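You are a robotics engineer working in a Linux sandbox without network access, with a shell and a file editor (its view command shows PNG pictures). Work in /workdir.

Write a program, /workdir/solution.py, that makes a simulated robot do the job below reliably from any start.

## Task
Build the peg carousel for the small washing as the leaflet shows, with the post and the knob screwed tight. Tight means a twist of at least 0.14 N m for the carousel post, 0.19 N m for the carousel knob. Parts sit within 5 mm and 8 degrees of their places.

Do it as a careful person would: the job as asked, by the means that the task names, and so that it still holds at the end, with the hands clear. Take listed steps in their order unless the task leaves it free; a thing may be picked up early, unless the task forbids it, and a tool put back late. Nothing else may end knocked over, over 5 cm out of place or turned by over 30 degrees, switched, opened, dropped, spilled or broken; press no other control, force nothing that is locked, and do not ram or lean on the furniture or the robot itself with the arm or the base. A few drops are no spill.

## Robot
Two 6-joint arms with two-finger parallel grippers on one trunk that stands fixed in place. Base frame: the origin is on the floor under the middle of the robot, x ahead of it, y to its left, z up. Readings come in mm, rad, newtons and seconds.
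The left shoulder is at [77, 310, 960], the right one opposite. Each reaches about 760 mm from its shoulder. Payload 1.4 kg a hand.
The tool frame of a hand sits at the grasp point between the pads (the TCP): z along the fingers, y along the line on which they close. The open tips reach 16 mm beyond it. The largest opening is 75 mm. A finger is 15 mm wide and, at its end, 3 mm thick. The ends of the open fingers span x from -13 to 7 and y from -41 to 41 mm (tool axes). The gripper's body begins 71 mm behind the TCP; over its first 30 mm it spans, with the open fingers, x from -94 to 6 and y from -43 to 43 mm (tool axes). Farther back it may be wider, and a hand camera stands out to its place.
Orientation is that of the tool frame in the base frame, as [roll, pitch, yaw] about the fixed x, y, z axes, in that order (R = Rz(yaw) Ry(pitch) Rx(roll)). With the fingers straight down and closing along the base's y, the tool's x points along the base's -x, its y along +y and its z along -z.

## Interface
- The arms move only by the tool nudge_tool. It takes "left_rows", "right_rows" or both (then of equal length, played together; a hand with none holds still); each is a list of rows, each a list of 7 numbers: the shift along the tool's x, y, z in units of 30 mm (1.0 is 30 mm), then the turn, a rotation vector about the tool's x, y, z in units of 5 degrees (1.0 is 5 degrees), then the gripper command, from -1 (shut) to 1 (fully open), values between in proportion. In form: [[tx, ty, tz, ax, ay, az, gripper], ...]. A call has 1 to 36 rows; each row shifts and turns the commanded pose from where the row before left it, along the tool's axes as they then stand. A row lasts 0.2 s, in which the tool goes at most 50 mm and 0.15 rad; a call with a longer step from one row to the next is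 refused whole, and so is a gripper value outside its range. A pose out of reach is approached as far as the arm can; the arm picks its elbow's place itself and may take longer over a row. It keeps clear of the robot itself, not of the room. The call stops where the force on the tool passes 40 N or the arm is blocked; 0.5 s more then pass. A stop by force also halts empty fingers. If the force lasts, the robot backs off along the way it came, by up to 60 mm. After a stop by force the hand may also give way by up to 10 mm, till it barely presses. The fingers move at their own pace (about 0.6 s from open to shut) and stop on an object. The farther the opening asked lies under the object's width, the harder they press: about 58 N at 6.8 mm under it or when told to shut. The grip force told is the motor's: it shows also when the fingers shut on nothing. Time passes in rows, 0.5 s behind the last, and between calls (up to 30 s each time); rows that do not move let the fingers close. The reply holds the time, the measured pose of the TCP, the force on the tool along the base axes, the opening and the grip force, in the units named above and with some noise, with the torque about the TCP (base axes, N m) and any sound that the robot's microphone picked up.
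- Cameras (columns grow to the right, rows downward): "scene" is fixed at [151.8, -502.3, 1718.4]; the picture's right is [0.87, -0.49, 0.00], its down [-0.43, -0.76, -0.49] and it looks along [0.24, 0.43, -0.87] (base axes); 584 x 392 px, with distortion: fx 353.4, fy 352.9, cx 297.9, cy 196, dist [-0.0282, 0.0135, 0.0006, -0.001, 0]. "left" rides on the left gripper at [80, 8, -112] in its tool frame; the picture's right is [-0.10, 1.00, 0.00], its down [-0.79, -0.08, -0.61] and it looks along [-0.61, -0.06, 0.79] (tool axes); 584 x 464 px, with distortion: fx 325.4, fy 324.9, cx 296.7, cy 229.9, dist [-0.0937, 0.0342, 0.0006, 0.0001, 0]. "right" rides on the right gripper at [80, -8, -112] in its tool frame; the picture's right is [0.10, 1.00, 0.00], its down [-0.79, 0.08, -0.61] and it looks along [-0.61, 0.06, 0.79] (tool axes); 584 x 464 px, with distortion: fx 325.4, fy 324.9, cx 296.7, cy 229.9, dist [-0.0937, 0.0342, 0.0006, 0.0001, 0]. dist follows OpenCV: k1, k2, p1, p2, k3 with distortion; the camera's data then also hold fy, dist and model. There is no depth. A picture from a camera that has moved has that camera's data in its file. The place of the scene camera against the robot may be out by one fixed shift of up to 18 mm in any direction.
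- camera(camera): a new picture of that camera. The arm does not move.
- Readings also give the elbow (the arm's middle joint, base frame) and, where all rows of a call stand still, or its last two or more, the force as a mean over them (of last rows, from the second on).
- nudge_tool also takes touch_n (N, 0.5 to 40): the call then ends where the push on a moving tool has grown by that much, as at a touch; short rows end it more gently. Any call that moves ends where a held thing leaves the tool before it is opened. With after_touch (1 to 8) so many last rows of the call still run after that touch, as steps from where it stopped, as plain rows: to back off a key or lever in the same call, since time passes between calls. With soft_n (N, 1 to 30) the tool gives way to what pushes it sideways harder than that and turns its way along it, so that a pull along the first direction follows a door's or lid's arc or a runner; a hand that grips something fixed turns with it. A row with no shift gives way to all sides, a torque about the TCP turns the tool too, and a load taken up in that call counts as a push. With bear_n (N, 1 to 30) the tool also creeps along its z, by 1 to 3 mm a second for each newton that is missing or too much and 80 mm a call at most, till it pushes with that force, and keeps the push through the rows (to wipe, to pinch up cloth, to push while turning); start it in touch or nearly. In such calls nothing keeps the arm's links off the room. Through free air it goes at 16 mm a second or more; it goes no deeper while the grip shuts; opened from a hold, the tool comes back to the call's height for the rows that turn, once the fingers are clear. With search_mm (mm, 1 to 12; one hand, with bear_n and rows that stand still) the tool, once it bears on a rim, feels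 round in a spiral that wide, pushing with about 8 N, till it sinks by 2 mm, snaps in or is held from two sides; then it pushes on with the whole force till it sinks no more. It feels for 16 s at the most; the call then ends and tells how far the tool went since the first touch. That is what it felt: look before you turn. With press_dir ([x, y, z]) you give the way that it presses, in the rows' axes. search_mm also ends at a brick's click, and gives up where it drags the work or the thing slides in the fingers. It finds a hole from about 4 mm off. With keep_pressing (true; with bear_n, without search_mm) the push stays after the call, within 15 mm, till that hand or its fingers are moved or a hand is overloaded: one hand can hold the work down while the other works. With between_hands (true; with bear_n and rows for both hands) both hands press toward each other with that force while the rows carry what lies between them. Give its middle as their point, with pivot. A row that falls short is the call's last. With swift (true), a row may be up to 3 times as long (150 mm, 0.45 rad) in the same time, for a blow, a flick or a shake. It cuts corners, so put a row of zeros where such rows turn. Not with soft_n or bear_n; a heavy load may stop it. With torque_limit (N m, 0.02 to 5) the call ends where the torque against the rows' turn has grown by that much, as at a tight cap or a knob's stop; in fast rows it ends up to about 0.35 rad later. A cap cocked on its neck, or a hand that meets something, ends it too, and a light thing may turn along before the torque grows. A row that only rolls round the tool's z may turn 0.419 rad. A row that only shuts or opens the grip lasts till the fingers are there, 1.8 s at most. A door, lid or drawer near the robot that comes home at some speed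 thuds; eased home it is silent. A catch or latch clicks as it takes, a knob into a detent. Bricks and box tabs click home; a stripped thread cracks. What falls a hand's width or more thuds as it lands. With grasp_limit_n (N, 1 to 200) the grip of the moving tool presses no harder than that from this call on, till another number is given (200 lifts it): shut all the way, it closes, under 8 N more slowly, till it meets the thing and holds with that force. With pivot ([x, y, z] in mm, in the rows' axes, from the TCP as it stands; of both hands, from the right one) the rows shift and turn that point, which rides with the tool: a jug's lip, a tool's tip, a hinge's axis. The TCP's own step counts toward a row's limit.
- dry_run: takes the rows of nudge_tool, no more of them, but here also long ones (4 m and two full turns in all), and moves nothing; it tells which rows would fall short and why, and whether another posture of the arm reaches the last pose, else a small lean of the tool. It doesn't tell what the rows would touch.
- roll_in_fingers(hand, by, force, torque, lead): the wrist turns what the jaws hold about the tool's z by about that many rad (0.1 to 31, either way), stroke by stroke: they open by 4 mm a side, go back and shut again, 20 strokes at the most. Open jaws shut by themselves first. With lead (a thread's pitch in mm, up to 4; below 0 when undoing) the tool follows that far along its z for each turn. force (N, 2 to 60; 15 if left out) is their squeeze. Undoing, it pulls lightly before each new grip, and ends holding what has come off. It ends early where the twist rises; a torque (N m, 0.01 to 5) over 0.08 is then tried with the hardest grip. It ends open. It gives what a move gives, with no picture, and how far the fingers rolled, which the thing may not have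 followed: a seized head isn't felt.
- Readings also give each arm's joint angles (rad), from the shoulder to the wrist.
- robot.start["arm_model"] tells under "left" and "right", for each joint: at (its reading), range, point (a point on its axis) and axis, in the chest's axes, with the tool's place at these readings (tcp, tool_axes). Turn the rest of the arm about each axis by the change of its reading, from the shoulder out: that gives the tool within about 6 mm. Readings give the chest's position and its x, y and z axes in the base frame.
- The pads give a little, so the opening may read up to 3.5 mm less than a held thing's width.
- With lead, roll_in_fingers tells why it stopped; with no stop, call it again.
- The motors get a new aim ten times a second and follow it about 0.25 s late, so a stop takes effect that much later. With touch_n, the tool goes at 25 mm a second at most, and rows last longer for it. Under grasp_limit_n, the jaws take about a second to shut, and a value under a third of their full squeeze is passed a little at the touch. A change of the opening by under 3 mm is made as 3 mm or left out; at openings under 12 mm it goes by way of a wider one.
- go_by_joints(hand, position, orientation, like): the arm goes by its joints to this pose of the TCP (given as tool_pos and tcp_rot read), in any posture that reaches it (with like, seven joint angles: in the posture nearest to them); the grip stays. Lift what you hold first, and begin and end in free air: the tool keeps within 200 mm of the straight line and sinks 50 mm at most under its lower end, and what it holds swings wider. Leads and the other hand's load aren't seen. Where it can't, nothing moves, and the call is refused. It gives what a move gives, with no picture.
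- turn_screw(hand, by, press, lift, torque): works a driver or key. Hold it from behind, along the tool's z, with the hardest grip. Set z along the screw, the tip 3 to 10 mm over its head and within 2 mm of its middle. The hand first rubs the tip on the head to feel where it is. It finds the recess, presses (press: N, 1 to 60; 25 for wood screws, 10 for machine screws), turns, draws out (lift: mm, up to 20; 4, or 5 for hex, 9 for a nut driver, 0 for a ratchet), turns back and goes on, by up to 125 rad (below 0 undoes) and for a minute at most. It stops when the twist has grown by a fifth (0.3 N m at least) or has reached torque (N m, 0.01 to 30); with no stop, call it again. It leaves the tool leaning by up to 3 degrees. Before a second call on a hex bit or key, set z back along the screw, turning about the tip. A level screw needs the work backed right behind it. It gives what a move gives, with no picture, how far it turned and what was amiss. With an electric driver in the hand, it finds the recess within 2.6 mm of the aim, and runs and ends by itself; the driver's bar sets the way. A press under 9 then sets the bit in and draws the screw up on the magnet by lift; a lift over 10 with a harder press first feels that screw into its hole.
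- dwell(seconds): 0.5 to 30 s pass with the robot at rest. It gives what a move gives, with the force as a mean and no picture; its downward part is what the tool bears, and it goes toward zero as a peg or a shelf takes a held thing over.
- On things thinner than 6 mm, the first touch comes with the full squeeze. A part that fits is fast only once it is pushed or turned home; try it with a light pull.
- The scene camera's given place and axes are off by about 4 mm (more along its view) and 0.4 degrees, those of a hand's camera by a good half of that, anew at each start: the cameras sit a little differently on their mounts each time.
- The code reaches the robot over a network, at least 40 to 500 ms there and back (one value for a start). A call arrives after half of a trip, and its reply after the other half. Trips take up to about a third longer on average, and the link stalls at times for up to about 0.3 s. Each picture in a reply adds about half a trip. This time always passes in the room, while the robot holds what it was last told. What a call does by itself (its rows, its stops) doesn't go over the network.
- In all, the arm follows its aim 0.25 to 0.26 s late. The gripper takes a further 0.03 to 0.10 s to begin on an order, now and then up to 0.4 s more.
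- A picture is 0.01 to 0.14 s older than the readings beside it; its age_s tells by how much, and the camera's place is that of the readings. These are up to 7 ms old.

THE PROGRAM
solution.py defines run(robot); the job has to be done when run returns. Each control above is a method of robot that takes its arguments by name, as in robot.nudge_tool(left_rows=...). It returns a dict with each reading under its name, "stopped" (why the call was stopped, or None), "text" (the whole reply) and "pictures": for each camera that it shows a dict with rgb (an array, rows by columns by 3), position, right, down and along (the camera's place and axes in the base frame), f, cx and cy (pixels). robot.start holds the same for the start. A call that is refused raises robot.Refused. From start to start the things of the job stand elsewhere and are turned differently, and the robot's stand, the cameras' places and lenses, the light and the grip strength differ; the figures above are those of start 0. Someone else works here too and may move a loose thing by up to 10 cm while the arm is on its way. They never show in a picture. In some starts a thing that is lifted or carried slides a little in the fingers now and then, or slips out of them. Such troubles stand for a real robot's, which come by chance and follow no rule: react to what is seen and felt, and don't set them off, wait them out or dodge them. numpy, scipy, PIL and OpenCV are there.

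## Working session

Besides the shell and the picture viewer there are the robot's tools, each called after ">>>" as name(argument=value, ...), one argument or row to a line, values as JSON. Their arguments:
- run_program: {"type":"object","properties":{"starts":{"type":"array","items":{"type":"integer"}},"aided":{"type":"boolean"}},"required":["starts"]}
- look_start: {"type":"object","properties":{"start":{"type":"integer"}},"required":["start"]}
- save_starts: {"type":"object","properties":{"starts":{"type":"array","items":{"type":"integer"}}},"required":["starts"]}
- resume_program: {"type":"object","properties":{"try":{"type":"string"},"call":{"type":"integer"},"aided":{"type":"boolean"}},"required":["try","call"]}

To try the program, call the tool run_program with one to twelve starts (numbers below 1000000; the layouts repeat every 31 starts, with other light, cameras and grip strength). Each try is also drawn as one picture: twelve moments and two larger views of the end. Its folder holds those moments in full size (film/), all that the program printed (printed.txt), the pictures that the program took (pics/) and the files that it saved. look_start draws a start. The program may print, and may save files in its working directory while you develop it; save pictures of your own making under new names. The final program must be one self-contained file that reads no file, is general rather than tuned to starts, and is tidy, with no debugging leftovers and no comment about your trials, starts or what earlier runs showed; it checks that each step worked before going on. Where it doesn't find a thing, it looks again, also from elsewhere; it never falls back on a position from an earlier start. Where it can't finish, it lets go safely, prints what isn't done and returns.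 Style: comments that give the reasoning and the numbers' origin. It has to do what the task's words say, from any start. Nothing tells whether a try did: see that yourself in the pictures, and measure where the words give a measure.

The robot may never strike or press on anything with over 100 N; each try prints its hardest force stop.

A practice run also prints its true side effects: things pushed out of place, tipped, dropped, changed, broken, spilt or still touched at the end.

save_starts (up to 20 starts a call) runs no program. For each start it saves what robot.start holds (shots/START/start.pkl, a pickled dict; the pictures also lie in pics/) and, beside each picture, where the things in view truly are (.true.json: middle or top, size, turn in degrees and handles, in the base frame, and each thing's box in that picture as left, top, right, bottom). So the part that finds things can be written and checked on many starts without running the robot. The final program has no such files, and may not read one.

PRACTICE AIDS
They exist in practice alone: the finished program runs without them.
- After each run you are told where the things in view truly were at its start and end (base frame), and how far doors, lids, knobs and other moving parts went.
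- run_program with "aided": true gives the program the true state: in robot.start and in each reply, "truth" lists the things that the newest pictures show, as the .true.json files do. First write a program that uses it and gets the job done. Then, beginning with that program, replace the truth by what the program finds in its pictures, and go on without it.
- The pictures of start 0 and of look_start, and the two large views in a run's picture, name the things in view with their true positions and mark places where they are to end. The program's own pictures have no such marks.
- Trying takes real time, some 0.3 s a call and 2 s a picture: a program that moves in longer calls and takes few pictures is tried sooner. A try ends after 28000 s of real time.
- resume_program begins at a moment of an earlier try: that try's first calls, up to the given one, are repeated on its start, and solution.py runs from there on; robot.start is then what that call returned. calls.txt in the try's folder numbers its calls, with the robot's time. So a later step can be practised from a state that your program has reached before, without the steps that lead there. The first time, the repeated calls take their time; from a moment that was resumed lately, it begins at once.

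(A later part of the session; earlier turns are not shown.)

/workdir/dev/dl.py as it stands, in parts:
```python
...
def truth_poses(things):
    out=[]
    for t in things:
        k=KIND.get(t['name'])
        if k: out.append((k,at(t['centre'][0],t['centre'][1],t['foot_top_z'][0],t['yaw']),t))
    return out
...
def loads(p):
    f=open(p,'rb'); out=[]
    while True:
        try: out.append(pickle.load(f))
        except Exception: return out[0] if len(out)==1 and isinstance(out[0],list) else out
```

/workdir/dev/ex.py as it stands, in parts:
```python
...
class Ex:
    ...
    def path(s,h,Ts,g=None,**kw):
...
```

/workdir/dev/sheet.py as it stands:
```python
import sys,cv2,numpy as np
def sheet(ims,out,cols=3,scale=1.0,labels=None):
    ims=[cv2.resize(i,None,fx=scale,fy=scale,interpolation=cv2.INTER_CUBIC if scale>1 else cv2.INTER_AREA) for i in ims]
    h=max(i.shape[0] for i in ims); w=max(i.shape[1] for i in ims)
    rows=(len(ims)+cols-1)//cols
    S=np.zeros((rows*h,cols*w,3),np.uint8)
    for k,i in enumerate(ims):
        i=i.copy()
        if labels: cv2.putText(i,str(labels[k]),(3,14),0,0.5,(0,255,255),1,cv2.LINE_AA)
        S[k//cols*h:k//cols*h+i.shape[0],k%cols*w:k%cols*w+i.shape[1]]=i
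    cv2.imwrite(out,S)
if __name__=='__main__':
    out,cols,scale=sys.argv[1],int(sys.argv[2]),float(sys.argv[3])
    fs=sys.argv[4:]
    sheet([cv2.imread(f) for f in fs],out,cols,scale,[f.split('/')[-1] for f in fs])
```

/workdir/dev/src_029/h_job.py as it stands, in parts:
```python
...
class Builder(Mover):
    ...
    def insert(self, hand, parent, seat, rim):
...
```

```bash
cd /workdir/dev; cat src/g_moves.py
```

```text
# --------------------------------------------------------------------------- taking and fitting

# For each round part: the width that is gripped, the height (on the part) of the fingers' lowest
# corner, and how far beyond the TCP the pads meet the part's axis.
ROUND_GRIPS = {"foot": (6.2, 24.8, 12.5), "post": (14, 162, 2), "hub": (24, 29, 8), "disc": (36, 4.5, 12),
               "knob": (34, 3, 9), "peg": (21, 48.5, 10)}
# For each part: how far it is drawn up to come free, how high over its seat it can be carried in, and
# how high over its seat the close fit begins.
HEIGHTS = {"foot": (5, 5, 0), "dish": (30, 30, 4), "post": (55, 22, 2), "hub": (25, 72, 52), "arm": (35, 36, 22),
           "disc": (20, 34, 10), "knob": (25, 22, 2), "peg": (38, 62, 50)}
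HOLDER_DEPTHS = {"post": 40, "peg": 23.8}  # these stand in holders on their tray
BACK = at(z=-32)  # so far a hand stays back along its fingers before it takes and after it lets go
DISH_SLANT = 24.4  # its wall goes out by 10 mm in 22 mm
AHEAD_RAYS = ((12, 0), (28, 0))
SIDE_RAYS = AHEAD_RAYS + ((18, -25), (18, 25))


def leading_point(kind):
    """The point of a part that goes into its seat first."""
    return np.array([TENON_X * (kind == "arm"), 0, 0])


def round_grip(kind, heading, pitch, depth=None):
    _, floor, usual = ROUND_GRIPS[kind]
    depth = depth or usual
    height = floor + (16 - depth) * np.cos(pitch * DEG) + 6 * abs(np.sin(pitch * DEG))
    return at(z=height) @ pointing(heading, pitch) @ at(z=-depth)


class Grasp:
    """A hand's pose T in a part's frame, the width that it meets there and how wide it opens for it.

    Where the hand can only get there leaning, it comes at the pose first; the pads then turn the part true.
    """

    def __init__(self, T, width, cost, first=None, spare=16):
        self.T, self.width, self.cost, self.opening = T, width, cost + 3 * (16 - spare), width + spare
        self.first = T if first is None else first


def grasps(kind, lying):
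    """The ways to take a part. Steep hands see more and hang their camera higher; a dropped part may lie in a tight spot."""
    found = []
    if kind == "arm" and lying:  # across the bar's height; the fingers' lowest corner stays 1 mm over the floor
        for side, heading, x, pitch, spare in itertools.product((-90, 90), (0, 180), (-10, 22), range(-50, 51, 10), (16, 8)):
            depth = 16 - (5.5 - 6.5 * abs(np.sin(pitch * DEG))) / np.cos(pitch * DEG)
            T = at(x, 0, 28.3) @ turn(x=side) @ pointing(heading, pitch) @ at(z=-depth)
            found.append(Grasp(T, 11.4, abs(pitch), spare=spare))
    elif kind == "arm":
        for heading, x, pitch, lean in itertools.product((0, 180), (-15, 10), range(-20, 51, 10), (0, -6, 6, -12, 12)):
            T = at(x, 0, 28) @ pointing(heading, pitch) @ at(z=-8)
            found.append(Grasp(T, 9.7, abs(pitch) + 5 * abs(lean) + x / 5, at(z=28) @ turn(x=lean) @ at(z=-28) @ T))
    elif kind == "dish":
        for pitch, heading, s in itertools.product(range(0, 61, 10), range(0, 360, 15), (-1, 1)):
            T = at(yaw=heading) @ at(0, s * 61.5, 15.5) @ turn(x=-s * DISH_SLANT) @ pointing(0, pitch) @ at(z=-11)
            found.append(Grasp(T, 2.9, pitch))
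    elif lying:  # slanting, so that the hand is over the table before and over the part after
        for pitch, heading, spare in itertools.product(range(-90, 91, 10), range(0, 360, 90), (16, 8)):
            found.append(Grasp(round_grip(kind, heading, pitch, 11.5), ROUND_GRIPS[kind][0], abs(pitch), spare=spare))
    else:  # over the low parts the camera only just clears the trays' holders, so these get more choice
        headings = np.arange(0, 360, 7.5 if kind in ("knob", "disc") else 15)
        for pitch, heading, rise in itertools.product((0, 10, 20, *range(30, 61, 5)), headings, (0, 6) if kind == "knob" else (0,)):
            found.append(Grasp(at(z=rise) @ round_grip(kind, heading, pitch), ROUND_GRIPS[kind][0], pitch + 5 * rise))
    return found


def strain(hand, poses, spare=0.04):
    """A cost that grows towards the joints' ends, infinite out of reach: the worst of some tool poses (or arrays)."""
    q = hand.world.rough_joints(hand.side, np.array(poses))
    room = hand.world.joint_room(hand.side, q)
    cost = 2 / np.maximum(room, 0.04) + 8 * q[..., 5] ** 2 + 15 * q[..., 4] ** 2 + 40 * np.maximum(1.1 - q[..., 2], 0) ** 2
    # A part may sit 2 degrees or 5 mm off in the fingers; a nearly straight elbow turns by 0.08 rad for those 5 mm.
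    cost += 1400 * np.clip(0.08 - np.minimum(room, 0.4 * (q[..., 2] - JOINT_LOW[2])), 0, 0.05)
    return np.where(room > spare, cost, np.inf).max(0)


class Target:
    """Where a part is to go: a seat in a parent's frame (the base frame for None), once the hub is spun so far."""

    def __init__(self, world, parent, seat, spin=0, cost=0):
        self.parent, self.seat, self.spin, self.cost = parent, seat, spin, cost
        self.T = seat if parent is None else world.spun(parent, spin) @ seat
        self.drawbacks = {}  # an extra cost for each hand, once it is worked out


def view_poses(side, distance, pitch, rays):
    """Tool poses from which a camera sees the origin, with the directions of these views and what they cost.

    rays tell where in the picture it may show, as angles from the fingers' direction: up (from 35 degrees
    on the gripper is in the way) and to the side.
    """
    found = []
    for turned, tipped, far, (up, aside) in itertools.product(range(-105, 106, 15), range(0, 51, 10), (1, 1.25, 1.6, 2.1), rays):
        ray = (turn(y=-up) @ turn(x=aside))[:3, 2]
        T = pointing(turned, tipped) @ at(*-MOUNTS[side][:3, 3] - far * distance * ray)
        found.append((T, T[:3, :3] @ ray, 0.7 * abs(tipped + up - 20 - pitch) + 70 * far + 0.4 * abs(aside)))
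    return [np.array(column) for column in zip(*found)]


class Mover:
    """Takes parts and fits them onto or into others."""

    def __init__(self, robot):
        self.rig = Rig(robot)
        self.world, self.hands = self.rig.world, self.rig.hands
        self.failures = 0  # of the present step
        self.misses = []  # the hands and places of its failed insertions

    def whim(self, shape=None):
        """An extra cost by chance that grows with each failure of a step, so that another way is tried."""
        return self.rig.random.uniform(0, 25 * self.failures, shape)

    def costs(self, hand, things, targets):
        """For each thing: its grasps, and the cost of carrying it to each of targets with each of them."""
        lift, drop, _ = HEIGHTS[things[0].kind]
        putting = {}
        for thing in things:
            ways = cached(grasps, thing.kind, thing.lies())
            if thing.lies() not in putting:
                T = np.array(targets)[:, None] @ np.array([grasp.T for grasp in ways])
                putting[thing.lies()] = strain(hand, (T, T @ BACK, at(z=drop) @ T)) + [grasp.cost for grasp in ways]
            T = thing.T @ np.array([grasp.first for grasp in ways])
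            yield thing, ways, putting[thing.lies()] + strain(hand, (T, T @ BACK, at(z=lift) @ T))

    def drawback(self, hand, target, kind, grip):
        """What it costs to fit a part that is gripped so where that has failed, or where no camera can watch from the side."""
        if hand not in target.drawbacks and target.parent:
            _, drop, rim = HEIGHTS[kind]
            point, T = apply(target.T, leading_point(kind) + rim * UP), raised(target.T, drop) @ grip
            views = self.views(hand.other, point, 190, 40, SIDE_RAYS)
            blind = not any(self.clear_views(hand.other, views, Room(hand.other, (), [hand.joints(T)], target.spin)))
            target.drawbacks[hand] = 200 * blind + 150 * sum(h is hand and apart(P, target.T) < 40 for h, P in self.misses)
        return target.drawbacks.get(hand, 0)

    def plan(self, things, targets, ignore=()):
        """The easiest (hand, thing, grasp, target) that is in reach and clear at both ends; None if there is none."""
        lift, drop, _ = HEIGHTS[things[0].kind]
        options, rooms, known = [], {}, {}
        for hand in self.hands.values():
            for thing, ways, costs in self.costs(hand, things, [target.T for target in targets]):
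                costs = costs + [[target.cost] for target in targets] + self.whim(costs.shape)
                options += [(costs[k, g], hand, thing, ways[g], targets[k]) for k, g in np.argwhere(costs < np.inf)]

        def cramp(hand, grasp, place):
            """A cost for little room at a thing or a target, infinite for none; the part may sit some mm off in the fingers."""
            if (hand, grasp, place) not in known:
                taking = isinstance(place, Thing)
                T, height = (place.T @ grasp.first, lift) if taking else (raised(place.T, 3) @ grasp.T, drop)
                if (hand, place) not in rooms:
                    rooms[hand, place] = Room(hand, [*ignore, *([place] if taking else things)], (), 0 if taking else place.spin)
                local, gap = cached(hand_balls, round(grasp.opening if taking else grasp.width + 16)), 3
                for P in (T, T @ BACK, raised(T, height / 2), raised(T, height)):
                    gap = min(gap, rooms[hand, place].clearance(hand.joints(P), local)) if gap > 0.5 else gap
                known[hand, grasp, place] = (3 - gap) * (4 if taking else 12) if gap > 0.5 else np.inf
            return known[hand, grasp, place]

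        least, best = np.inf, None
        for cost, hand, thing, grasp, target in sorted(options, key=lambda o: o[0]):
            if cost >= least or len(known) > 4000:  # each check takes some ms
                break
            for place in (thing, target):
                cost += cramp(hand, grasp, place) if cost + target.drawbacks.get(hand, 0) < least else np.inf
            if cost < least and (cost := cost + self.drawback(hand, target, thing.kind, grasp.T)) < least:
                least, best = cost, (hand, thing, grasp, target)
        note("plan", least, best and (best[0].side, best[1].kind, "grasp", best[2].cost, "spin", best[3].spin), len(known))
        return best

    def park(self, hand):
        """Takes a hand out of the other's way, to its own side."""
        s = 1 if hand.side == "left" else -1
        T = pose(pointing(s * 35, 15)[:3, :3], (260, s * 480, 1020))
        if apart(hand.tool(), T) > 40:
            hand.travel(T, None if hand.held else 75)

    def make_way(self, hand):
        """Parks the other hand; this one goes first where it is in the way of that."""
        try:
            self.park(hand.other)
        except NoWay:
            self.park(hand)
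            self.park(hand.other)

    def go(self, hand, T, opening=None, berth=300):
        """Travels to T. The other hand is parked first if it is within berth of that place or blocks the way."""
        if np.linalg.norm(hand.other.tool()[:3, 3] - T[:3, 3]) > berth:
            with contextlib.suppress(NoWay):
                return hand.travel(T, opening)
        self.make_way(hand)
        hand.travel(T, opening)

    def approach(self, hand, thing, grasp):
        """Brings the open fingers round a thing, looking twice on the way."""
        self.go(hand, thing.T @ grasp.first @ BACK, grasp.opening)
        self.rig.look([hand], thing)
        seen = thing.sight
        if seen:
            hand.arrive(thing.T @ grasp.first @ at(z=-20), onward=hand.tool()[:3, 2])
            self.rig.look([hand], thing)
        if not seen or thing.doubted:
            thing.doubted = not thing.fitted
            raise Trouble(f"the {thing.kind} isn't where it was")
        if hand.slide(thing.T @ grasp.first, 7):
            raise Trouble("the hand met something")

    def grip(self, hand, thing, grasp):
        self.approach(hand, thing, grasp)
        # The pads pass on up to 1.5 times their squeeze, should a peg catch in its holder.
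        hand.set_opening(0, **({"grasp_limit_n": 40} if thing.kind == "peg" else {}))
        if abs(hand.reading("opening") - grasp.width + 1) > 3.2:
            thing.doubted = True
            raise Trouble(f"the fingers missed the {thing.kind}")
        hand.width, hand.home = grasp.width, inv(self.world.one("peg tray").T) @ thing.T
        thing.T = thing.T @ grasp.first @ inv(grasp.T)
        self.world.take(thing, hand.side, spread(0.7, 1.5))

    def take(self, hand, thing, grasp):
        self.grip(hand, thing, grasp)
        hand.slide(raised(hand.tool(), HEIGHTS[thing.kind][0]), 7)
        self.world.loosen([thing], spread(0.5, 1.5), np.eye(4))
        self.look_at_load(hand, [hand])
        note("in hand", to_step(grasp.T @ thing.T) / [1, 1, 1, DEG, DEG, DEG])

    def look_at_load(self, hand, eyes, *focus):
        if not hand.holds():
            raise Trouble(f"the {hand.held.kind} slipped out of the fingers")
        return self.rig.look(eyes, *focus)

    def let_go(self, hand):
        hand.set_opening(hand.width + 16)
        hand.slide(hand.tool() @ BACK)

    def set_down(self, hand, T):
        """Puts what a hand holds down at a rest pose."""
        thing, lift = hand.held, HEIGHTS[hand.held.kind][0]
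        self.go(hand, raised(T, lift + 5) @ inv(thing.T))
        for _ in range(2):
            self.look_at_load(hand, [hand])
            hand.arrive(raised(T, lift - 8) @ inv(thing.T), thing.T[:3, 3])
        hand.slide(T @ inv(thing.T), 5, touch_n=8)
        self.leave(hand, T)

    def leave(self, hand, T):
        """Lets go of a part that rests at T."""
        thing = hand.held
        self.world.reset(thing, T, spread([2, 2, 0.5], [1.5, 1.5, 3 if thing.kind in YAW_SIGMA or tilt_of(T) > 45 else 0.01]))
        self.let_go(hand)
        self.rig.look([hand], thing)
        thing.doubted = not thing.sight

    def give_back(self, hand):
        """Puts what a hand holds back where it was; failing that, at a free place that the hand gets to."""
        thing, tray = hand.held, self.world.one("peg tray")
        with contextlib.suppress(NoWay):
            if thing.kind not in HOLDER_DEPTHS or tilt_of(hand.home) > 45:
                return self.set_down(hand, tray.T @ hand.home)
            Insertion(self, hand, Target(self.world, tray, hand.home), HEIGHTS[thing.kind][0], HOLDER_DEPTHS[thing.kind]).run()
            return self.leave(hand, tray.T @ hand.home)
        rests = [at(yaw=yaw) @ rest for rest, _ in RESTS[thing.kind] for yaw in range(0, 360, 45)]
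        for T in sorted(self.free_places(thing, rests, 60), key=lambda T: strain(hand, [T @ inv(thing.T)]))[:40]:
            q = hand.joints(T @ inv(thing.T))
            if joint_room(q) > 0.02 and Room(hand, (), ()).clearance(q, cached(hand_balls, round(hand.width + 16))) > 0:
                with contextlib.suppress(NoWay):
                    return self.set_down(hand, T)
        raise NoWay(f"the {thing.kind} can't be put down")

    def views(self, hand, point, distance, pitch, rays=AHEAD_RAYS):
        """(cost, tool pose, direction) for the views of a point from about that distance and pitch that are in reach."""
        poses, directions, costs = cached(view_poses, hand.side, distance, pitch, rays)
        frame = at(*point, bearing(point - BASES[hand.side]))
        costs = costs + strain(hand, [frame @ poses]) + self.whim(len(costs))
        return [(costs[k], frame @ poses[k], frame[:3, :3] @ directions[k]) for k in np.flatnonzero(costs < np.inf)]

    @staticmethod
    def clear_views(hand, views, room):
        local = hand.outline(75)
        return (view for view in sorted(views, key=lambda v: v[0]) if room.clearance(hand.joints(view[1]), local) > 18)

    @staticmethod
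    def take_view(hand, views):
        for _, T, ray in itertools.islice(views, 5):
            with contextlib.suppress(NoWay):
                if np.abs(to_step(inv(hand.tool()) @ T) * [1, 1, 1, 150, 150, 150]).max() > 10 or hand.asked < 75:
                    hand.travel(T, 75)
                return ray
        raise NoWay("no camera can get a view")

    def watch(self, hand, point, distance, pitch=0, heading=None):
        """Brings a hand's camera to where it sees a point from about that distance, pitch and heading."""
        heading = bearing(point - BASES[hand.side]) if heading is None else heading
        views = [(cost + 0.6 * abs(wrap(bearing(ray) - heading)), T, ray) for cost, T, ray in self.views(hand, point, distance, pitch)]
        self.take_view(hand, self.clear_views(hand, views, Room(hand)))

    def witness(self, hand, poses, points, across):
        """Brings a camera to where it sees these points crosswise to another view, and tells its direction.

        The other hand will work at these poses; the points have to show with it at the first.
        """
        world, other, middle = self.world, hand.other, points.mean(0)
        joints = [other.joints(T) for T in poses]
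        links = link_balls(*world.true_chain(other.side, joints[0])[1:])
        bodies = [(cached(hand_outline, round(other.reading("opening"))), poses[0])]
        bodies += [(t.shape, t.T) for t in world.things if t.fitted]

        def with_sight(cost, T, ray):
            back = inv(T @ world.mount(hand.side))
            hiding = [(shape, back @ P) for shape, P in bodies + [(cached(hand_outline, 75), T)]]
            shown = len(unhidden(apply(back, points), hiding)) / len(points)
            behind_arm = (cdist(np.linspace(inv(back)[:3, 3], middle, 12), links[:, :3]) < links[:, 3]).any()
            return cost + 150 * (1 - shown) + 500 * behind_arm, T, ray

        views = self.views(hand, middle, 190, 40, SIDE_RAYS)
        views = [(cost + 200 * (across @ ray) ** 2, T, ray) for cost, T, ray in views]
        views = itertools.islice(self.clear_views(hand, views, Room(hand, others=joints + [world.joints[other.side]])), 40)
        return self.take_view(hand, sorted(itertools.starmap(with_sight, views), key=lambda v: v[0]))

    def plan_spin(self, angle):
        """(hand, arm, grasp, angle) for a free hand to turn the hub by as much of that angle as one sweep allows, or None."""
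        world, axis = self.world, at(*self.world.one("hub").T[:3, 3])
        angles = np.linspace(0, angle, 2 + int(abs(angle) / 4))
        turns = np.array([axis @ at(yaw=a) @ inv(axis) for a in angles])
        options = []
        for hand, arm, grasp in itertools.product(self.hands.values(), world.all("arm", fitted=True), cached(grasps, "arm", False)):
            if np.allclose(grasp.first, grasp.T) and not hand.held:
                T = turns @ arm.T @ grasp.T
                costs = np.maximum.accumulate(strain(hand, (T, T @ BACK)))
                options += [(cost + grasp.cost - 2 * abs(angles[k]) + self.whim(), k, hand, arm, grasp) for k, cost in enumerate(costs)
                            if cost < np.inf and (abs(angles[k]) > 20 or k == len(angles) - 1)]
        for _, k, hand, arm, grasp in sorted(options, key=lambda o: o[0])[:600]:
            local = cached(hand_balls, round(grasp.opening))
            if all(Room(hand, [arm], (), angles[i]).clearance(hand.joints(turns[i] @ arm.T @ grasp.T @ back), local) > 2
                   for i in (0, k, k // 2) for back in (np.eye(4), BACK)):
                return hand, arm, grasp, angles[k]
        return None

    def spin(self, angle):
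        """Turns the hub towards that angle: open fingers take a fitted arm round."""
        world, plan = self.world, self.plan_spin(angle)
        if plan is None:
            raise NoWay("no hand can turn the hub")
        note("spin", angle, plan[3], plan[0].side)
        hand, arm, grasp, angle = plan
        self.approach(hand, arm, grasp)
        hand.set_opening(grasp.width + 5)
        axis = at(*world.one("hub").T[:3, 3])
        hand.glide([axis @ at(yaw=angle * t) @ inv(axis) @ arm.T @ grasp.T for t in eased(3 + int(abs(angle) / 4))])
        world.loosen(world.rotor(), spread(0, [0, 0, 2]), axis, at(yaw=angle))
        hand.width = grasp.width
        self.let_go(hand)
        world.shaken(0.5)
        self.rig.look([hand], arm, world.one("hub"))
        note("spun", yaw_of(world.one("hub").T))

    def free_places(self, thing, rests, step):
        """Poses on a grid at which a thing could rest, 12 mm from all else and within the span of the trays."""
        world = self.world
        corners = np.concatenate([apply(t.T, t.shape.corners) for t in world.things if t.kind in TRAYS])
        low, high = corners.min(0)[:2], corners.max(0)[:2]
        bodies = [(t.shape, inv(world.place(t))) for t in world.things if t is not thing]
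        for x, y, rest in itertools.product(np.arange(low[0], high[0], step), np.arange(low[1], high[1], step), rests):
            T = at(x, y, world.floor(np.array([x, y, 0]))) @ rest
            points = apply(T, thing.shape.skin[::1 + len(thing.shape.skin) // 60])
            points[:, 2] = np.maximum(points[:, 2], T[2, 3] - rest[2, 3] + 12)  # the floor itself is no obstacle
            if (points[:, :2] > low).all() and all(
                    shape.beyond(apply(back, points), 12) or shape.distance(apply(back, points)).min() > 12 for shape, back in bodies):
                yield T


class Insertion:
    """Brings the part that a hand holds into its seat, while the other hand's camera watches from the side."""
    # Where it keeps landing on the rim, the pictures err; then the aim goes round by about the fit's play.
    ROUND = 0.7 * np.array([(0, 0), (1, 0), (-1, 0), (0, 1), (0, -1), (0, 0)])  # for the tries after the first

    def __init__(self, mover, hand, target, drop, rim):
        self.mover, self.world, self.hand, self.thing = mover, mover.world, hand, hand.held
        self.parent, self.seat, self.drop, self.rim = target.parent, target.seat, drop, rim
        self.hover = rim + (6 if self.thing.kind == "post" else 3)  # heights are known to 1 mm, the long post's to 2 mm
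        self.level = max(rim - 3, 0)  # the way down turns the part a little; at this height it stands true
        self.lead = leading_point(self.thing.kind)
        self.slack = 3.5 if self.thing.kind == "peg" else 1.5  # a finger may meet the eye; the peg falls home when let go
        # The post and the foot are plain and soon hidden, so the parts on them stand in for them.
        self.guides = [self.parent] + [t for t in self.world.carousel() if t.kind in UNMISTAKABLE and t is not self.parent
                                       and self.parent.kind in ("foot", "post")]
        self.aside = np.zeros(2)  # is added to the aim
        self.eyes, self.view = [hand], None  # the best camera first, and the direction of the other hand's view
        self.pictures = []  # the newest

    def over(self, height):
        """The tool pose with the part that high over its seat."""
        return self.parent.T @ raised(self.seat, height) @ at(*self.aside) @ inv(self.thing.T)

    def look(self, eyes):
        """Tells how far the leading point is from its seated place."""
        for hands in (eyes, self.eyes):
            self.pictures = self.mover.look_at_load(self.hand, hands, *self.guides, self.thing)
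            if self.thing.sight:
                return apply(inv(self.parent.T @ self.seat) @ self.world.place(self.thing), self.lead) - self.lead
        raise Trouble(f"the {self.thing.kind} can't be made out in the fingers")

    def check_turn(self):
        """A wrong turn of a peg also fits, only worse; the right one leads by 0.1 or more where it shows at all."""
        merits = self.world.turn_merits(self.pictures[0], self.eyes[0].side, self.mover.rig.openings(), self.thing)
        note("turn", merits)
        if merits.max() > max(merits[np.abs(PEG_TURNS) < 20].max() + 0.07, 0.7):
            self.world.twist(self.thing, PEG_TURNS[merits.argmax()])
            raise Trouble("the peg sits turned in the fingers")

    def new_view(self):
        T, skin = self.over(self.hover), self.thing.shape.skin
        points = apply(T @ self.thing.T, skin[np.argsort(np.linalg.norm(skin - self.lead, axis=1))[:24]])
        across = points.mean(0) - (T @ self.world.mount(self.hand.side))[:3, 3] if self.view is None else self.view
        with contextlib.suppress(NoWay):
            self.view = self.mover.witness(self.hand.other, [T, self.over(self.drop), self.over(0), self.over(0) @ BACK],
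                                           points, across / np.linalg.norm(across))
            self.eyes = [self.hand.other, self.hand]
        note("view", self.view)

    def carry_in(self):
        self.mover.go(self.hand, self.over(self.drop), berth=0)
        self.new_view()
        if self.view is None:
            self.mover.park(self.hand.other)
        self.world.loosen([self.thing], spread([1, 0.1, 1], [0.3, 2, 0.3]), np.eye(4))  # it may have slid between the pads
        self.look(self.eyes)
        if not any(guide.sight for guide in self.guides):
            raise Trouble(f"the place for the {self.thing.kind} can't be made out")
        if self.thing.kind == "peg":
            self.check_turn()

    def align(self):
        """Practises the way down, ending over the rim, till the arm and the pictures agree on it."""
        for count in range(5):
            first = self.hand.arrivals == 0  # it may end 8 mm low
            self.hand.arrive(self.over(self.level), apply(self.thing.T, self.lead), short=self.hover - self.level + 7 * first)
            miss = self.look(self.eyes if count < 2 or self.thing.kind == "post" else self.eyes[-1:])
            if self.thing.kind == "post" and count < 2:  # its own hand's camera looks along it, so it takes two side views
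                self.new_view()
                miss = self.look(self.eyes[:1])
            note("hover", miss, "aside", self.aside)
            if np.linalg.norm(miss[:2] - self.aside) < 0.65 and abs(miss[2] - self.hover) < 1.5 and not first:
                return
        if np.linalg.norm(miss - np.r_[self.aside, self.hover]) > 3.5:
            raise Trouble(f"the {self.thing.kind} can't be lined up")

    def enter(self):
        """Creeps past the rim, and goes on to the seat if it is in. Tells where the part got to.

        Any other move turns some joints back, which shifts a part by up to 5 mm unless its seat guides it.
        """
        self.hand.creep(self.over(self.level), self.hover - self.level, 0.5 if self.rim > 6 else 2 + (self.hover - self.rim) / 3)
        if self.rim > 6:  # a push of 5 mm is about 10 N; the hub rocks by 3 mm under a peg
            self.hand.slide(self.over(self.rim - (7 if self.thing.kind == "peg" else 5)), 3)
            if self.thing.kind == "peg":
                self.world.shaken(0)
        miss = self.look(self.eyes[:1])
        if self.thing.kind == "post":
            self.new_view()
            miss = self.look(self.eyes[:1])
        note("probe", miss, self.hand.reading("contact_force"))
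        for push in range(3):
            if self.slack < miss[2] < self.rim - (4 if push else 2.2):
                self.hand.slide(self.over(self.slack - 3 - push), 5, touch_n=8 + 2 * push)
                miss = self.look(self.eyes[:1])
                note("pushed", miss, self.hand.reading("contact_force"))
        return miss

    def run(self):
        self.carry_in()
        drift = np.zeros(2)  # how far from its aim the part lands
        for tries, offset in enumerate(self.ROUND):
            self.align()
            miss = self.enter()
            if miss[2] < self.slack and np.linalg.norm(miss[:2]) < (6 if self.rim > 6 else 2.5):
                return
            self.hand.slide(self.over(self.rim + 10), 5)
            drift += 0.4 * (np.clip(miss[:2] - self.aside, -1.5, 1.5) - drift)
            self.aside = offset - drift
            self.world.loosen([self.thing], spread(0.3, [0.1, 1.5, 0.1]), np.eye(4))  # a push turns it between the pads
            self.world.shaken(0.3, 1)
            if tries % 2 and self.thing.kind != "post":
                self.new_view()
                if self.thing.kind == "peg":
                    self.look(self.eyes)
                    self.check_turn()
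        raise Trouble(f"the {self.thing.kind} doesn't go in")
```

```bash
cd /workdir/dev; cat src/f_hands.py
```

```text
# ------------------------------------------------------------------------------------- hands

def read_pose(reply, side):
    return pose(Rotation.from_euler("xyz", reply[side + "_tcp_rot"]).as_matrix(), reply[side + "_tool_pos"])


def eased(n):
    """n fractions of a way that begins and ends slowly."""
    t = np.arange(1, n + 1) / n
    return t - 0.7 * np.sin(2 * np.pi * t) / (2 * np.pi)


class Room:
    """What one hand has to keep clear of: the table, the things, the trunk and the other arm."""
    # The trunk: a beam up to this x and z, and the shoulders and the scene camera's mast as balls on it.
    BEAM = np.array([150, 895])
    TRUNK = np.array([(60, y, z, 45) for y in (-300, 300) for z in (920, 960, 1000)] + [(0, 0, z, 65) for z in range(930, 1600, 70)])

    def __init__(self, hand, ignore=(), others=None, spin=0):
        """others are the joint angles at which the other arm is to be reckoned with; its present ones by default."""
        self.world, self.side = hand.world, hand.side
        others = [self.world.joints[hand.other.side]] if others is None else others
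        # The robot's own guard stops a hand some 40 mm short of the other one.
        self.other = np.concatenate([self.TRUNK + [0, 0, 0, 10]] + [hand.other.balls(q) + [0, 0, 0, 45] for q in others])
        things = [t for t in self.world.things if t not in ignore and t.holder != self.side]
        self.bodies = [(t.shape, inv(self.world.spun(t, spin))) for t in things]

    def clearance(self, q, local):
        """The least gap (mm, up to 40) of an arm whose joints read q and whose hand is these balls."""
        T, points, axes = self.world.true_chain(self.side, q)
        links = link_balls(points, axes)
        centres, radii = np.r_[apply(T, local[:, :3]), links[:, :3]], np.r_[local[:, 3], links[:, 3]]
        gap = min(40.0, (centres[:, 2] - radii).min() - self.world.charted,
                  (np.linalg.norm(np.maximum(centres[:, ::2] - self.BEAM, 0), axis=1) - radii).min(),
                  (cdist(centres, self.other[:, :3]) - radii[:, None] - self.other[:, 3]).min())
        for shape, back in self.bodies:
            p = apply(back, centres)
            near = np.linalg.norm(np.maximum(np.maximum(shape.low - p, p - shape.high), 0), axis=1) - radii < gap
            if near.any():
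                gap = min(gap, (shape.distance(p[near]) - radii[near]).min())
        return gap


class Hand:
    """One arm. Its poses are true ones; the filter's errors turn them into what has to be commanded."""
    LAG = np.array([0.1, 0.22, 0.17, 0.6, 0.5, 0.55]) * DEG  # friction leaves a moving joint so far behind
    LEVERS = np.array([450, 450, 400, 250, 170, 100])  # mm that the hand goes for a rad of each joint

    def __init__(self, rig, side):
        self.rig, self.world, self.side = rig, rig.world, side
        self.command, self.sure = read_pose(rig.reply, side), False  # the robot's commanded pose
        self.asked = 75.0  # the opening that the fingers are told
        self.width, self.home = 0.0, None  # the width that they gripped last, and that thing's place from the peg tray
        self.idle_twists = [0.05]  # what it reads about the upright (N m) after turning a free screw
        self.way = np.zeros(6)  # the way (-1 to 1) that each joint is told to lead
        self.bias, self.arrivals, self.run_up = np.zeros(6), 0, None  # what the arrivals at this place have taught

    @property
    def other(self):
        return self.rig.hands["left" if self.side == "right" else "right"]

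    @property
    def held(self):
        return next((t for t in self.world.things if t.holder == self.side), None)

    def holds(self):
        """Whether the fingers still stand on a thing of the width that they took; the pads give by up to 3.5 mm."""
        return self.reading("opening") > max(self.width - 5, 0.6)

    def reading(self, name):
        return self.rig.reply[f"{self.side}_{name}"]

    def tool(self):
        return self.world.tool(self.side)

    def joints(self, T):
        return self.world.joints_for(self.side, T)

    def reaches(self, T, spare=0.02):
        return self.world.joint_room(self.side, self.joints(T)) > spare

    def outline(self, opening=None):
        """The hand's balls and those of its load, in the tool frame."""
        balls, load = cached(hand_balls, round(self.reading("opening") if opening is None else opening)), self.held
        return np.r_[balls, np.c_[apply(load.T, load.shape.skin), np.zeros(len(load.shape.skin))]] if load else balls

    def balls(self, q):
        """Fewer and larger balls, for the whole arm with its load when the joints read q."""
        T, points, axes = self.world.true_chain(self.side, q)
        local = self.outline()
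        local = np.r_[local[local[:, 3] > 10][::2], local[local[:, 3] <= 10][::9] + [0, 0, 0, 6], [(-10, 0, -10, 20)]]
        return np.r_[np.c_[apply(T, local[:, :3]), local[:, 3]], link_balls(points, axes)]

    # Commands

    def send(self, path, **options):
        """Plays these joint angles, one for each row, and tells why the robot stopped, if it did."""
        poses, last = [], self.command
        for q in path:
            poses += between(last, chain(self.side, q)[0], 46, 8)
            last = poses[-1]
        for first in range(0, len(poses), 36):
            rows = []
            for T in poses[first:first + 36]:
                step = to_step(inv(self.command) @ T)
                rows.append([float(v) for v in (*step[:3] / 30, *step[3:] / DEG / 5, self.asked / 37.5 - 1)])
                self.command = T
            reply = self.rig.call("nudge_tool", **{self.side + "_rows": rows}, **options)
            if reply["stopped"]:  # the robot then takes the measured pose for its command
                self.command, self.sure = read_pose(reply, self.side), False
                return reply["stopped"]
            if any(name.startswith(self.side + " hand out of reach") for name in reply):
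                self.command = chain(self.side, self.world.joints[self.side] + self.bias + self.way * self.LAG)[0]
                self.sure = False
                raise Trouble("the arm fell short of a pose")
        return None

    def step_to(self, q):
        """A short way by the joints. It ends twice as exactly as rows do, and sets the command that rows start from."""
        T = chain(self.side, q)[0]
        try:
            reply = self.rig.call("go_by_joints", hand=self.side, position=T[:3, 3].tolist(), like=self.reading("joint angles"),
                                  orientation=Rotation.from_matrix(T[:3, :3]).as_euler("xyz").tolist())
        except self.rig.robot.Refused:
            return self.send([q])
        self.command, self.sure = read_pose(reply, self.side) if reply["stopped"] else T, not reply["stopped"]
        return reply["stopped"]

    def settle(self):
        """The robot's command isn't told, so after a stop it is set anew."""
        if not self.sure:
            self.step_to(self.commanded())

    def commanded(self):
        return joints_for(self.side, self.command)

    def set_opening(self, opening, **options):
        self.asked = float(np.clip(opening, 0, 75))
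        self.send([self.commanded()], **options)

    def glide(self, poses, **options):
        """Follows these poses, one for each row, with each joint told to lead by its friction's lag."""
        path, last = [], self.commanded() - self.bias - self.way * self.LAG
        for T in poses:
            q = self.joints(T)
            self.way = np.clip(self.way + (q - last) / (0.15 * DEG), -1, 1)
            path.append(q + self.bias + self.way * self.LAG)
            last = q
        return self.send(path, **options)

    def aim(self):
        """The true pose that the command stands for."""
        return self.world.true_chain(self.side, self.commanded() - self.bias - self.way * self.LAG)[0]

    def slide(self, T, pace=12, **options):
        return self.glide(between(self.aim(), T, pace, pace / 3), **options)

    def arrive(self, T, point=(0, 0, 0), onward=-UP, short=0):
        """Brings a point of the tool frame along onward to so many mm short of its place at T, and learns from the miss.

        Only a joint that has been moving for a while lags by the same angle each time. So the run-up of
        12 mm also turns the tool about the point, in the way that moves even the idlest joint the most.
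        """
        if np.abs((self.joints(moved(T, -short * onward)) - self.world.joints[self.side]) * self.LEVERS).max() > 70:
            self.travel(moved(T, -(short + 12) * onward))  # too far to go unchecked
        if self.run_up is None:
            pivot = at(*apply(T, point))
            starts = self.world.rough_joints(self.side, np.array(
                [moved(pivot @ turn(*a) @ inv(pivot) @ T, -12 * onward) for a in itertools.product((-1.6, 0, 1.6), repeat=3)]))
            ways = self.world.rough_joints(self.side, T) - starts
            room = np.min([self.world.joint_room(self.side, starts + share * ways) for share in (-short / 12, 1.3)], 0)
            self.run_up = ways[np.argmax((np.abs(ways) / (self.LAG + 0.5 * DEG)).min(1) + np.minimum(room - 0.025, 0) * 100
                                         - np.abs(ways).max(1) / (20 * DEG))]
        q, self.way = self.joints(T) - short / 12 * self.run_up, np.sign(self.run_up)
        lead = self.way * self.LAG
        if self.send([q + self.bias - self.run_up - lead]) or self.step_to(q + self.bias + lead):
            raise Trouble("the hand met something")
        self.rig.call("dwell", seconds=0.6)  # that move replies while the arm still has 2 mm to go
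        self.arrivals += 1
        self.bias = np.clip(self.bias + max(1 / self.arrivals, 0.4) * (q - self.world.joints[self.side]), -1.2 * DEG, 1.2 * DEG)

    def creep(self, T, short, beyond):
        """Goes on from an arrival short of T to so many mm beyond it, in steps so small that the wrist keeps up."""
        q = self.joints(T) + self.bias + self.way * self.LAG
        for way in np.linspace(-short, beyond, int((short + beyond) / 0.8) + 2)[1:]:
            if self.step_to(q + way / 12 * self.run_up):
                raise Trouble("the hand met something")
        self.rig.call("dwell", seconds=0.5)

    # Ways through the room

    def waypoints(self, T):
        """Joint angles for poses near T: back along the fingers, higher up and farther in or out."""
        out = (T[:3, 3] - BASES[self.side]) * [1, 1, 0]
        radius = np.linalg.norm(out)
        shifts = [up * UP - inward * out / radius for up in (0, 35, 80, 140, 220) for inward in (-50, 0, 50, 110, 190)
                  if radius - inward > 170 and (up or inward)]
        for shift in shifts + [T[:3, :3] @ v for v in ((0, 0, -30), (0, 0, -70), (50, 0, -10), (-50, 0, -10))]:
            for pitch in (0, 15, 30, 45):
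                q = self.joints(pose(rot(np.cross(out, UP) / radius * pitch * DEG) @ T[:3, :3], T[:3, 3] + shift))
                if self.world.joint_room(self.side, q) > 0.03:
                    yield q
                    break

    def route(self, goal, room, scatter):
        """A short and roomy way to these joint angles as stretches (from, to, gaps on the way); None if there is none.

        It leads over the waypoints of both ends and so many poses that are scattered round them by chance.
        """
        local, ends = self.outline(), np.array([self.world.joints[self.side], goal])
        end_gaps = np.array([room.clearance(q, local) for q in ends])
        nodes = [*ends]
        for end, gap in zip(ends, end_gaps):
            nodes += [q for q in self.waypoints(self.world.true_chain(self.side, end)[0]) if room.clearance(q, local) > 12]
            near = (end + self.rig.random.normal(size=6) * size / self.LEVERS for size in np.tile((12, 25, 50, 90), 5 * scatter))
            nodes += itertools.islice((q for q in near if self.world.joint_room(self.side, q) > 0.02
                                       and room.clearance(q, local) > min(gap + 5, 14)), scatter)
        lengths = cdist(np.array(nodes) * self.LEVERS, np.array(nodes) * self.LEVERS) + 40  # a corner costs time
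        cost, stretches = lengths + 80, {}  # a stretch that has been checked is preferred

        def toll(a, b):
            """12 mm cover the arm's lag and swing, and 28 mm the map's errors too; the ends may be tighter."""
            way = np.linspace(a, b, int(np.linalg.norm((b - a) * self.LEVERS) / 14) + 3)
            far = cdist(way * self.LEVERS, ends * self.LEVERS)
            gaps = np.zeros(len(way))
            for i in np.argsort(-(np.arange(len(way)) * 0.618 % 1)):  # in scattered order, to meet an obstacle early
                gaps[i] = room.clearance(way[i], local)
                if gaps[i] < min(12, *(end_gaps - 1 + 0.1 * far[i])):
                    return np.inf, None
            wanted = np.minimum(28, (end_gaps + 0.35 * far).min(1))
            return 0.6 * np.sum(np.maximum(wanted - gaps, 0) ** 2), (a, b, gaps)

        while len(stretches) < 2500:
            length, before = dijkstra(cost, indices=1, return_predecessors=True)
            if np.isinf(length[0]):
                break
            path = [0]
            while path[-1] != 1:
                path.append(before[path[-1]])
            edges = list(itertools.pairwise(path))
            for edge in edges:
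                if edge not in stretches:
                    extra, stretches[edge] = toll(*(nodes[i] for i in edge))
                    cost[edge] = cost[edge[::-1]] = lengths[edge] + extra
                    if extra > 80:
                        break
            else:
                return [stretches[edge] for edge in edges]
        return None

    def travel(self, T, opening=None):
        """Goes to T by a clear way, slowly at corners and in tight places, with the narrower of both openings."""
        goal, room = self.joints(T), Room(self)
        if not self.reaches(T, 0) or room.clearance(goal, self.outline(opening)) < -3:
            raise NoWay("there is no room for the hand")
        self.settle()
        if opening is not None and opening < self.asked - 3:
            self.set_opening(opening)
        stretches = self.route(goal, room, 0) or self.route(goal, room, 40)
        if stretches is None:
            raise NoWay("there is no clear way for the hand")
        self.way, self.bias, self.arrivals, self.run_up = np.zeros(6), np.zeros(6), 0, None
        path = []
        for a, b, gaps in stretches:
            along = np.linspace(0, np.linalg.norm((b - a) * self.LEVERS) + 1e-6, len(gaps))
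            limits = np.clip(1.6 * gaps, 10, 46)  # mm a row
            limits[[0, -1]] = 7
            paces = np.sqrt((limits ** 2 + 20 * np.abs(along[:, None] - along)).min(1))  # 10 mm a row faster with each row
            times = np.r_[0, np.cumsum(2 * np.diff(along) / (paces[1:] + paces[:-1]))]
            rows = np.linspace(0, times[-1], int(times[-1]) + 2)[1:]
            path += [a + t * (b - a) for t in np.interp(rows, times, along / along[-1])]
        if self.send(path + [goal] * 2):  # a picture is up to 0.14 s old, and a long roll ends late
            raise Trouble("the hand met something")
        if opening is not None and opening > self.asked:
            self.set_opening(opening)


class Rig:
    """The robot's two hands and cameras, with the filter that is fed by them."""

    def __init__(self, robot):
        self.robot, self.reply, self.random = robot, robot.start, np.random.default_rng(0)
        self.world = World({side: joints_for(side, read_pose(self.reply, side)) for side in BASES})
        self.hands = {side: Hand(self, side) for side in BASES}
        self.offsets = {side: [] for side in BASES}
        for side in BASES:
            self.follow_camera(side, Picture(self.reply["pictures"][side]))

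    def call(self, name, **arguments):
        self.reply = getattr(self.robot, name)(**arguments)
        for side in BASES:
            self.world.follow(side, joints_for(side, read_pose(self.reply, side)))
        return self.reply

    def openings(self):
        return {side: hand.reading("opening") for side, hand in self.hands.items()}

    def follow_camera(self, side, picture):
        """A camera's place is the newest reading of its arm, but for a fixed offset of about 1 mm in the base frame."""
        T, read = picture.given @ inv(MOUNTS[side]), read_pose(self.reply, side)
        self.offsets[side].append(np.r_[read[:3, 3] - T[:3, 3], rotvec(read[:3, :3] @ T[:3, :3].T)])
        offset = np.median(self.offsets[side], 0)
        self.world.follow(side, joints_for(side, pose(rot(offset[3:]) @ T[:3, :3], T[:3, 3] + offset[:3])))

    def shoot(self, hand):
        picture = Picture(self.robot.camera(camera=hand.side)["pictures"][hand.side])
        self.follow_camera(hand.side, picture)
        return picture

    def look(self, hands, *focus, most=8):
        """Takes a picture with each hand and fits what they show; a thing is in sight if any of them shows it."""
        sights, pictures = {}, [self.shoot(hand) for hand in hands]
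        for hand, picture in zip(hands, pictures):
            self.world.see(picture, hand.side, self.openings(), focus, most)
            sights.update({t: t.sight or sights.get(t, False) for t in self.world.things if t.sight is not None})
        for thing, sight in sights.items():
            thing.sight = sight
        return pictures
```

```bash
cd /workdir/dev; cat > t34.py <<'EOF'
"""moves of things by the truth: t34.py RUN kinds [threshold]"""
import sys,glob
from dl import *
def moves(run,kinds,th=3):
    tape=loads(run+'/tape.pkl'); last={}
    for i,c in enumerate(tape):
        r=c if i==0 else c[2]
        if not isinstance(r,dict) or not r.get('truth'): continue
        for k,T,t in truth_poses(r['truth']):
            if kinds and k not in kinds: continue
            p=np.array(t['centre'],float)
            L=last.setdefault(k,[])
            if k in('arm','peg'):
                if L and min(np.linalg.norm(p-q) for q in L)<th: continue
                L.append(p); yield i,r,k,p,t,None
            else:
                if not L or np.linalg.norm(p-L[0])>th:
                    yield i,r,k,p,t,(L[0] if L else None); last[k]=[p]
if __name__=='__main__':
    run=glob.glob('/workdir/runs/%s*'%sys.argv[1])[0]
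    for i,r,k,p,t,q in moves(run,sys.argv[2].split(',') if sys.argv[2]!='-' else None,float(sys.argv[3]) if len(sys.argv)>3 else 3):
        print(i,round(r.get('time_s',0)),k,p,t['tilt'],t['yaw'])
EOF
python3 t34.py 037_start15 knob,disc,foot,post,hub 3 | head -60; python3 - <<'EOF'
import sys; sys.path.insert(0,'/workdir/dev')
from dl import *
T=loads('/workdir/runs/037_start15/tape.pkl')
print([t.get('name') for t in T[0]['truth']])
EOF
```

```text
0 0 foot [480.  76. 771.] 0 172.0
0 0 hub [ 329. -271.  785.] 0 -94.0
0 0 disc [ 444. -279.  768.] 0 -94.0
38 164 foot [336. 129. 772.] 1 -176.0
104 277 hub [ 336. -246.  785.] 0 -82.0
104 277 disc [ 449. -231.  768.] 0 -82.0
230 600 foot [338. 125. 772.] 1 -180.0
240 619 foot [340. 122. 771.] 1 177.0
241 621 foot [343. 109. 771.] 0 163.0
297 785 hub [ 334. -244.  803.] 1 -82.0
299 795 hub [ 340.  107. 1023.] 1 -45.0
301 0 post [343. 107. 885.] 0 -60.0
303 804 hub [ 342.  104. 1027.] 3 -41.0
304 805 hub [ 340.  110. 1014.] 2 -42.0
308 809 hub [ 345.  106. 1020.] 2 -41.0
309 810 hub [ 342.  109. 1008.] 1 -43.0
317 819 hub [ 342.  107. 1004.] 1 -44.0
321 824 hub [ 343.  108. 1001.] 1 -44.0
325 830 hub [344. 107. 954.] 1 -44.0
['carousel foot', 'drip dish', 'carousel hub', 'carousel arm', 'hanging peg', 'carousel arm', 'hanging peg', 'carousel arm', 'hanging peg', 'carousel arm', 'hanging peg', 'carousel arm', 'hanging peg', 'carousel arm', 'hanging peg', 'clamp disc']
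```

```bash
cd /workdir/runs/037_start15; grep -n "=====\|TROUBLE\|SURVEY\|foot \[" log.txt | cut -c1-200
```

```text
24:[3 7s] find foot [181  88] 0.87/1.0/0
25:[3 7s] find foot [46 51] 0.25/1.0/0
26:[3 7s] find foot [119  31] 0.30/1.0/0
27:[3 7s] find foot [84 30] 0.30/1.0/0
53:[5 18s] find foot [193  66] 0.89/1.0/0
184:[28 124s] SURVEY disc:2 dish:2 peg:2 peg:2 peg:2 foot:1 peg:2 peg:1 peg:2 peg tray post hub:3 leaflet arm:2 arm:1 arm:2 arm:2 arm tray arm:2 knob arm:7
186:[28 124s] ===== placing the foot
187:[28 124s] foot [480.44  77.38] [336.91 126.51] 336.99 444.59 95
194:[43 169s] ===== fitting the dish
222:[92 246s] ===== fitting the post
257:[136 341s] TROUBLE the post can't be lined up
260:[139 352s] ===== fitting the post
285:[183 464s] ===== tightening the post
326:[245 629s] ===== fitting the hub
420:[330 834s] ===== fitting the arm
431:[342 875s] TROUBLE the arm isn't where it was
433:[344 881s] ===== fitting the arm
462:[391 960s] ===== fitting the arm
467:[397 976s] TROUBLE the arm isn't where it was
469:[399 980s] ===== fitting the arm
504:[454 1068s] ===== fitting the arm
507:[456 1076s] TROUBLE the arm isn't where it was
509:[458 1081s] ===== fitting the arm
514:[464 1095s] TROUBLE the arm isn't where it was
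516:[466 1099s] ===== fitting the arm
521:[472 1112s] TROUBLE the arm isn't where it was
531:    if len(TROUBLES)>most or RB[0].t>tmax: raise Trouble('cap')
```

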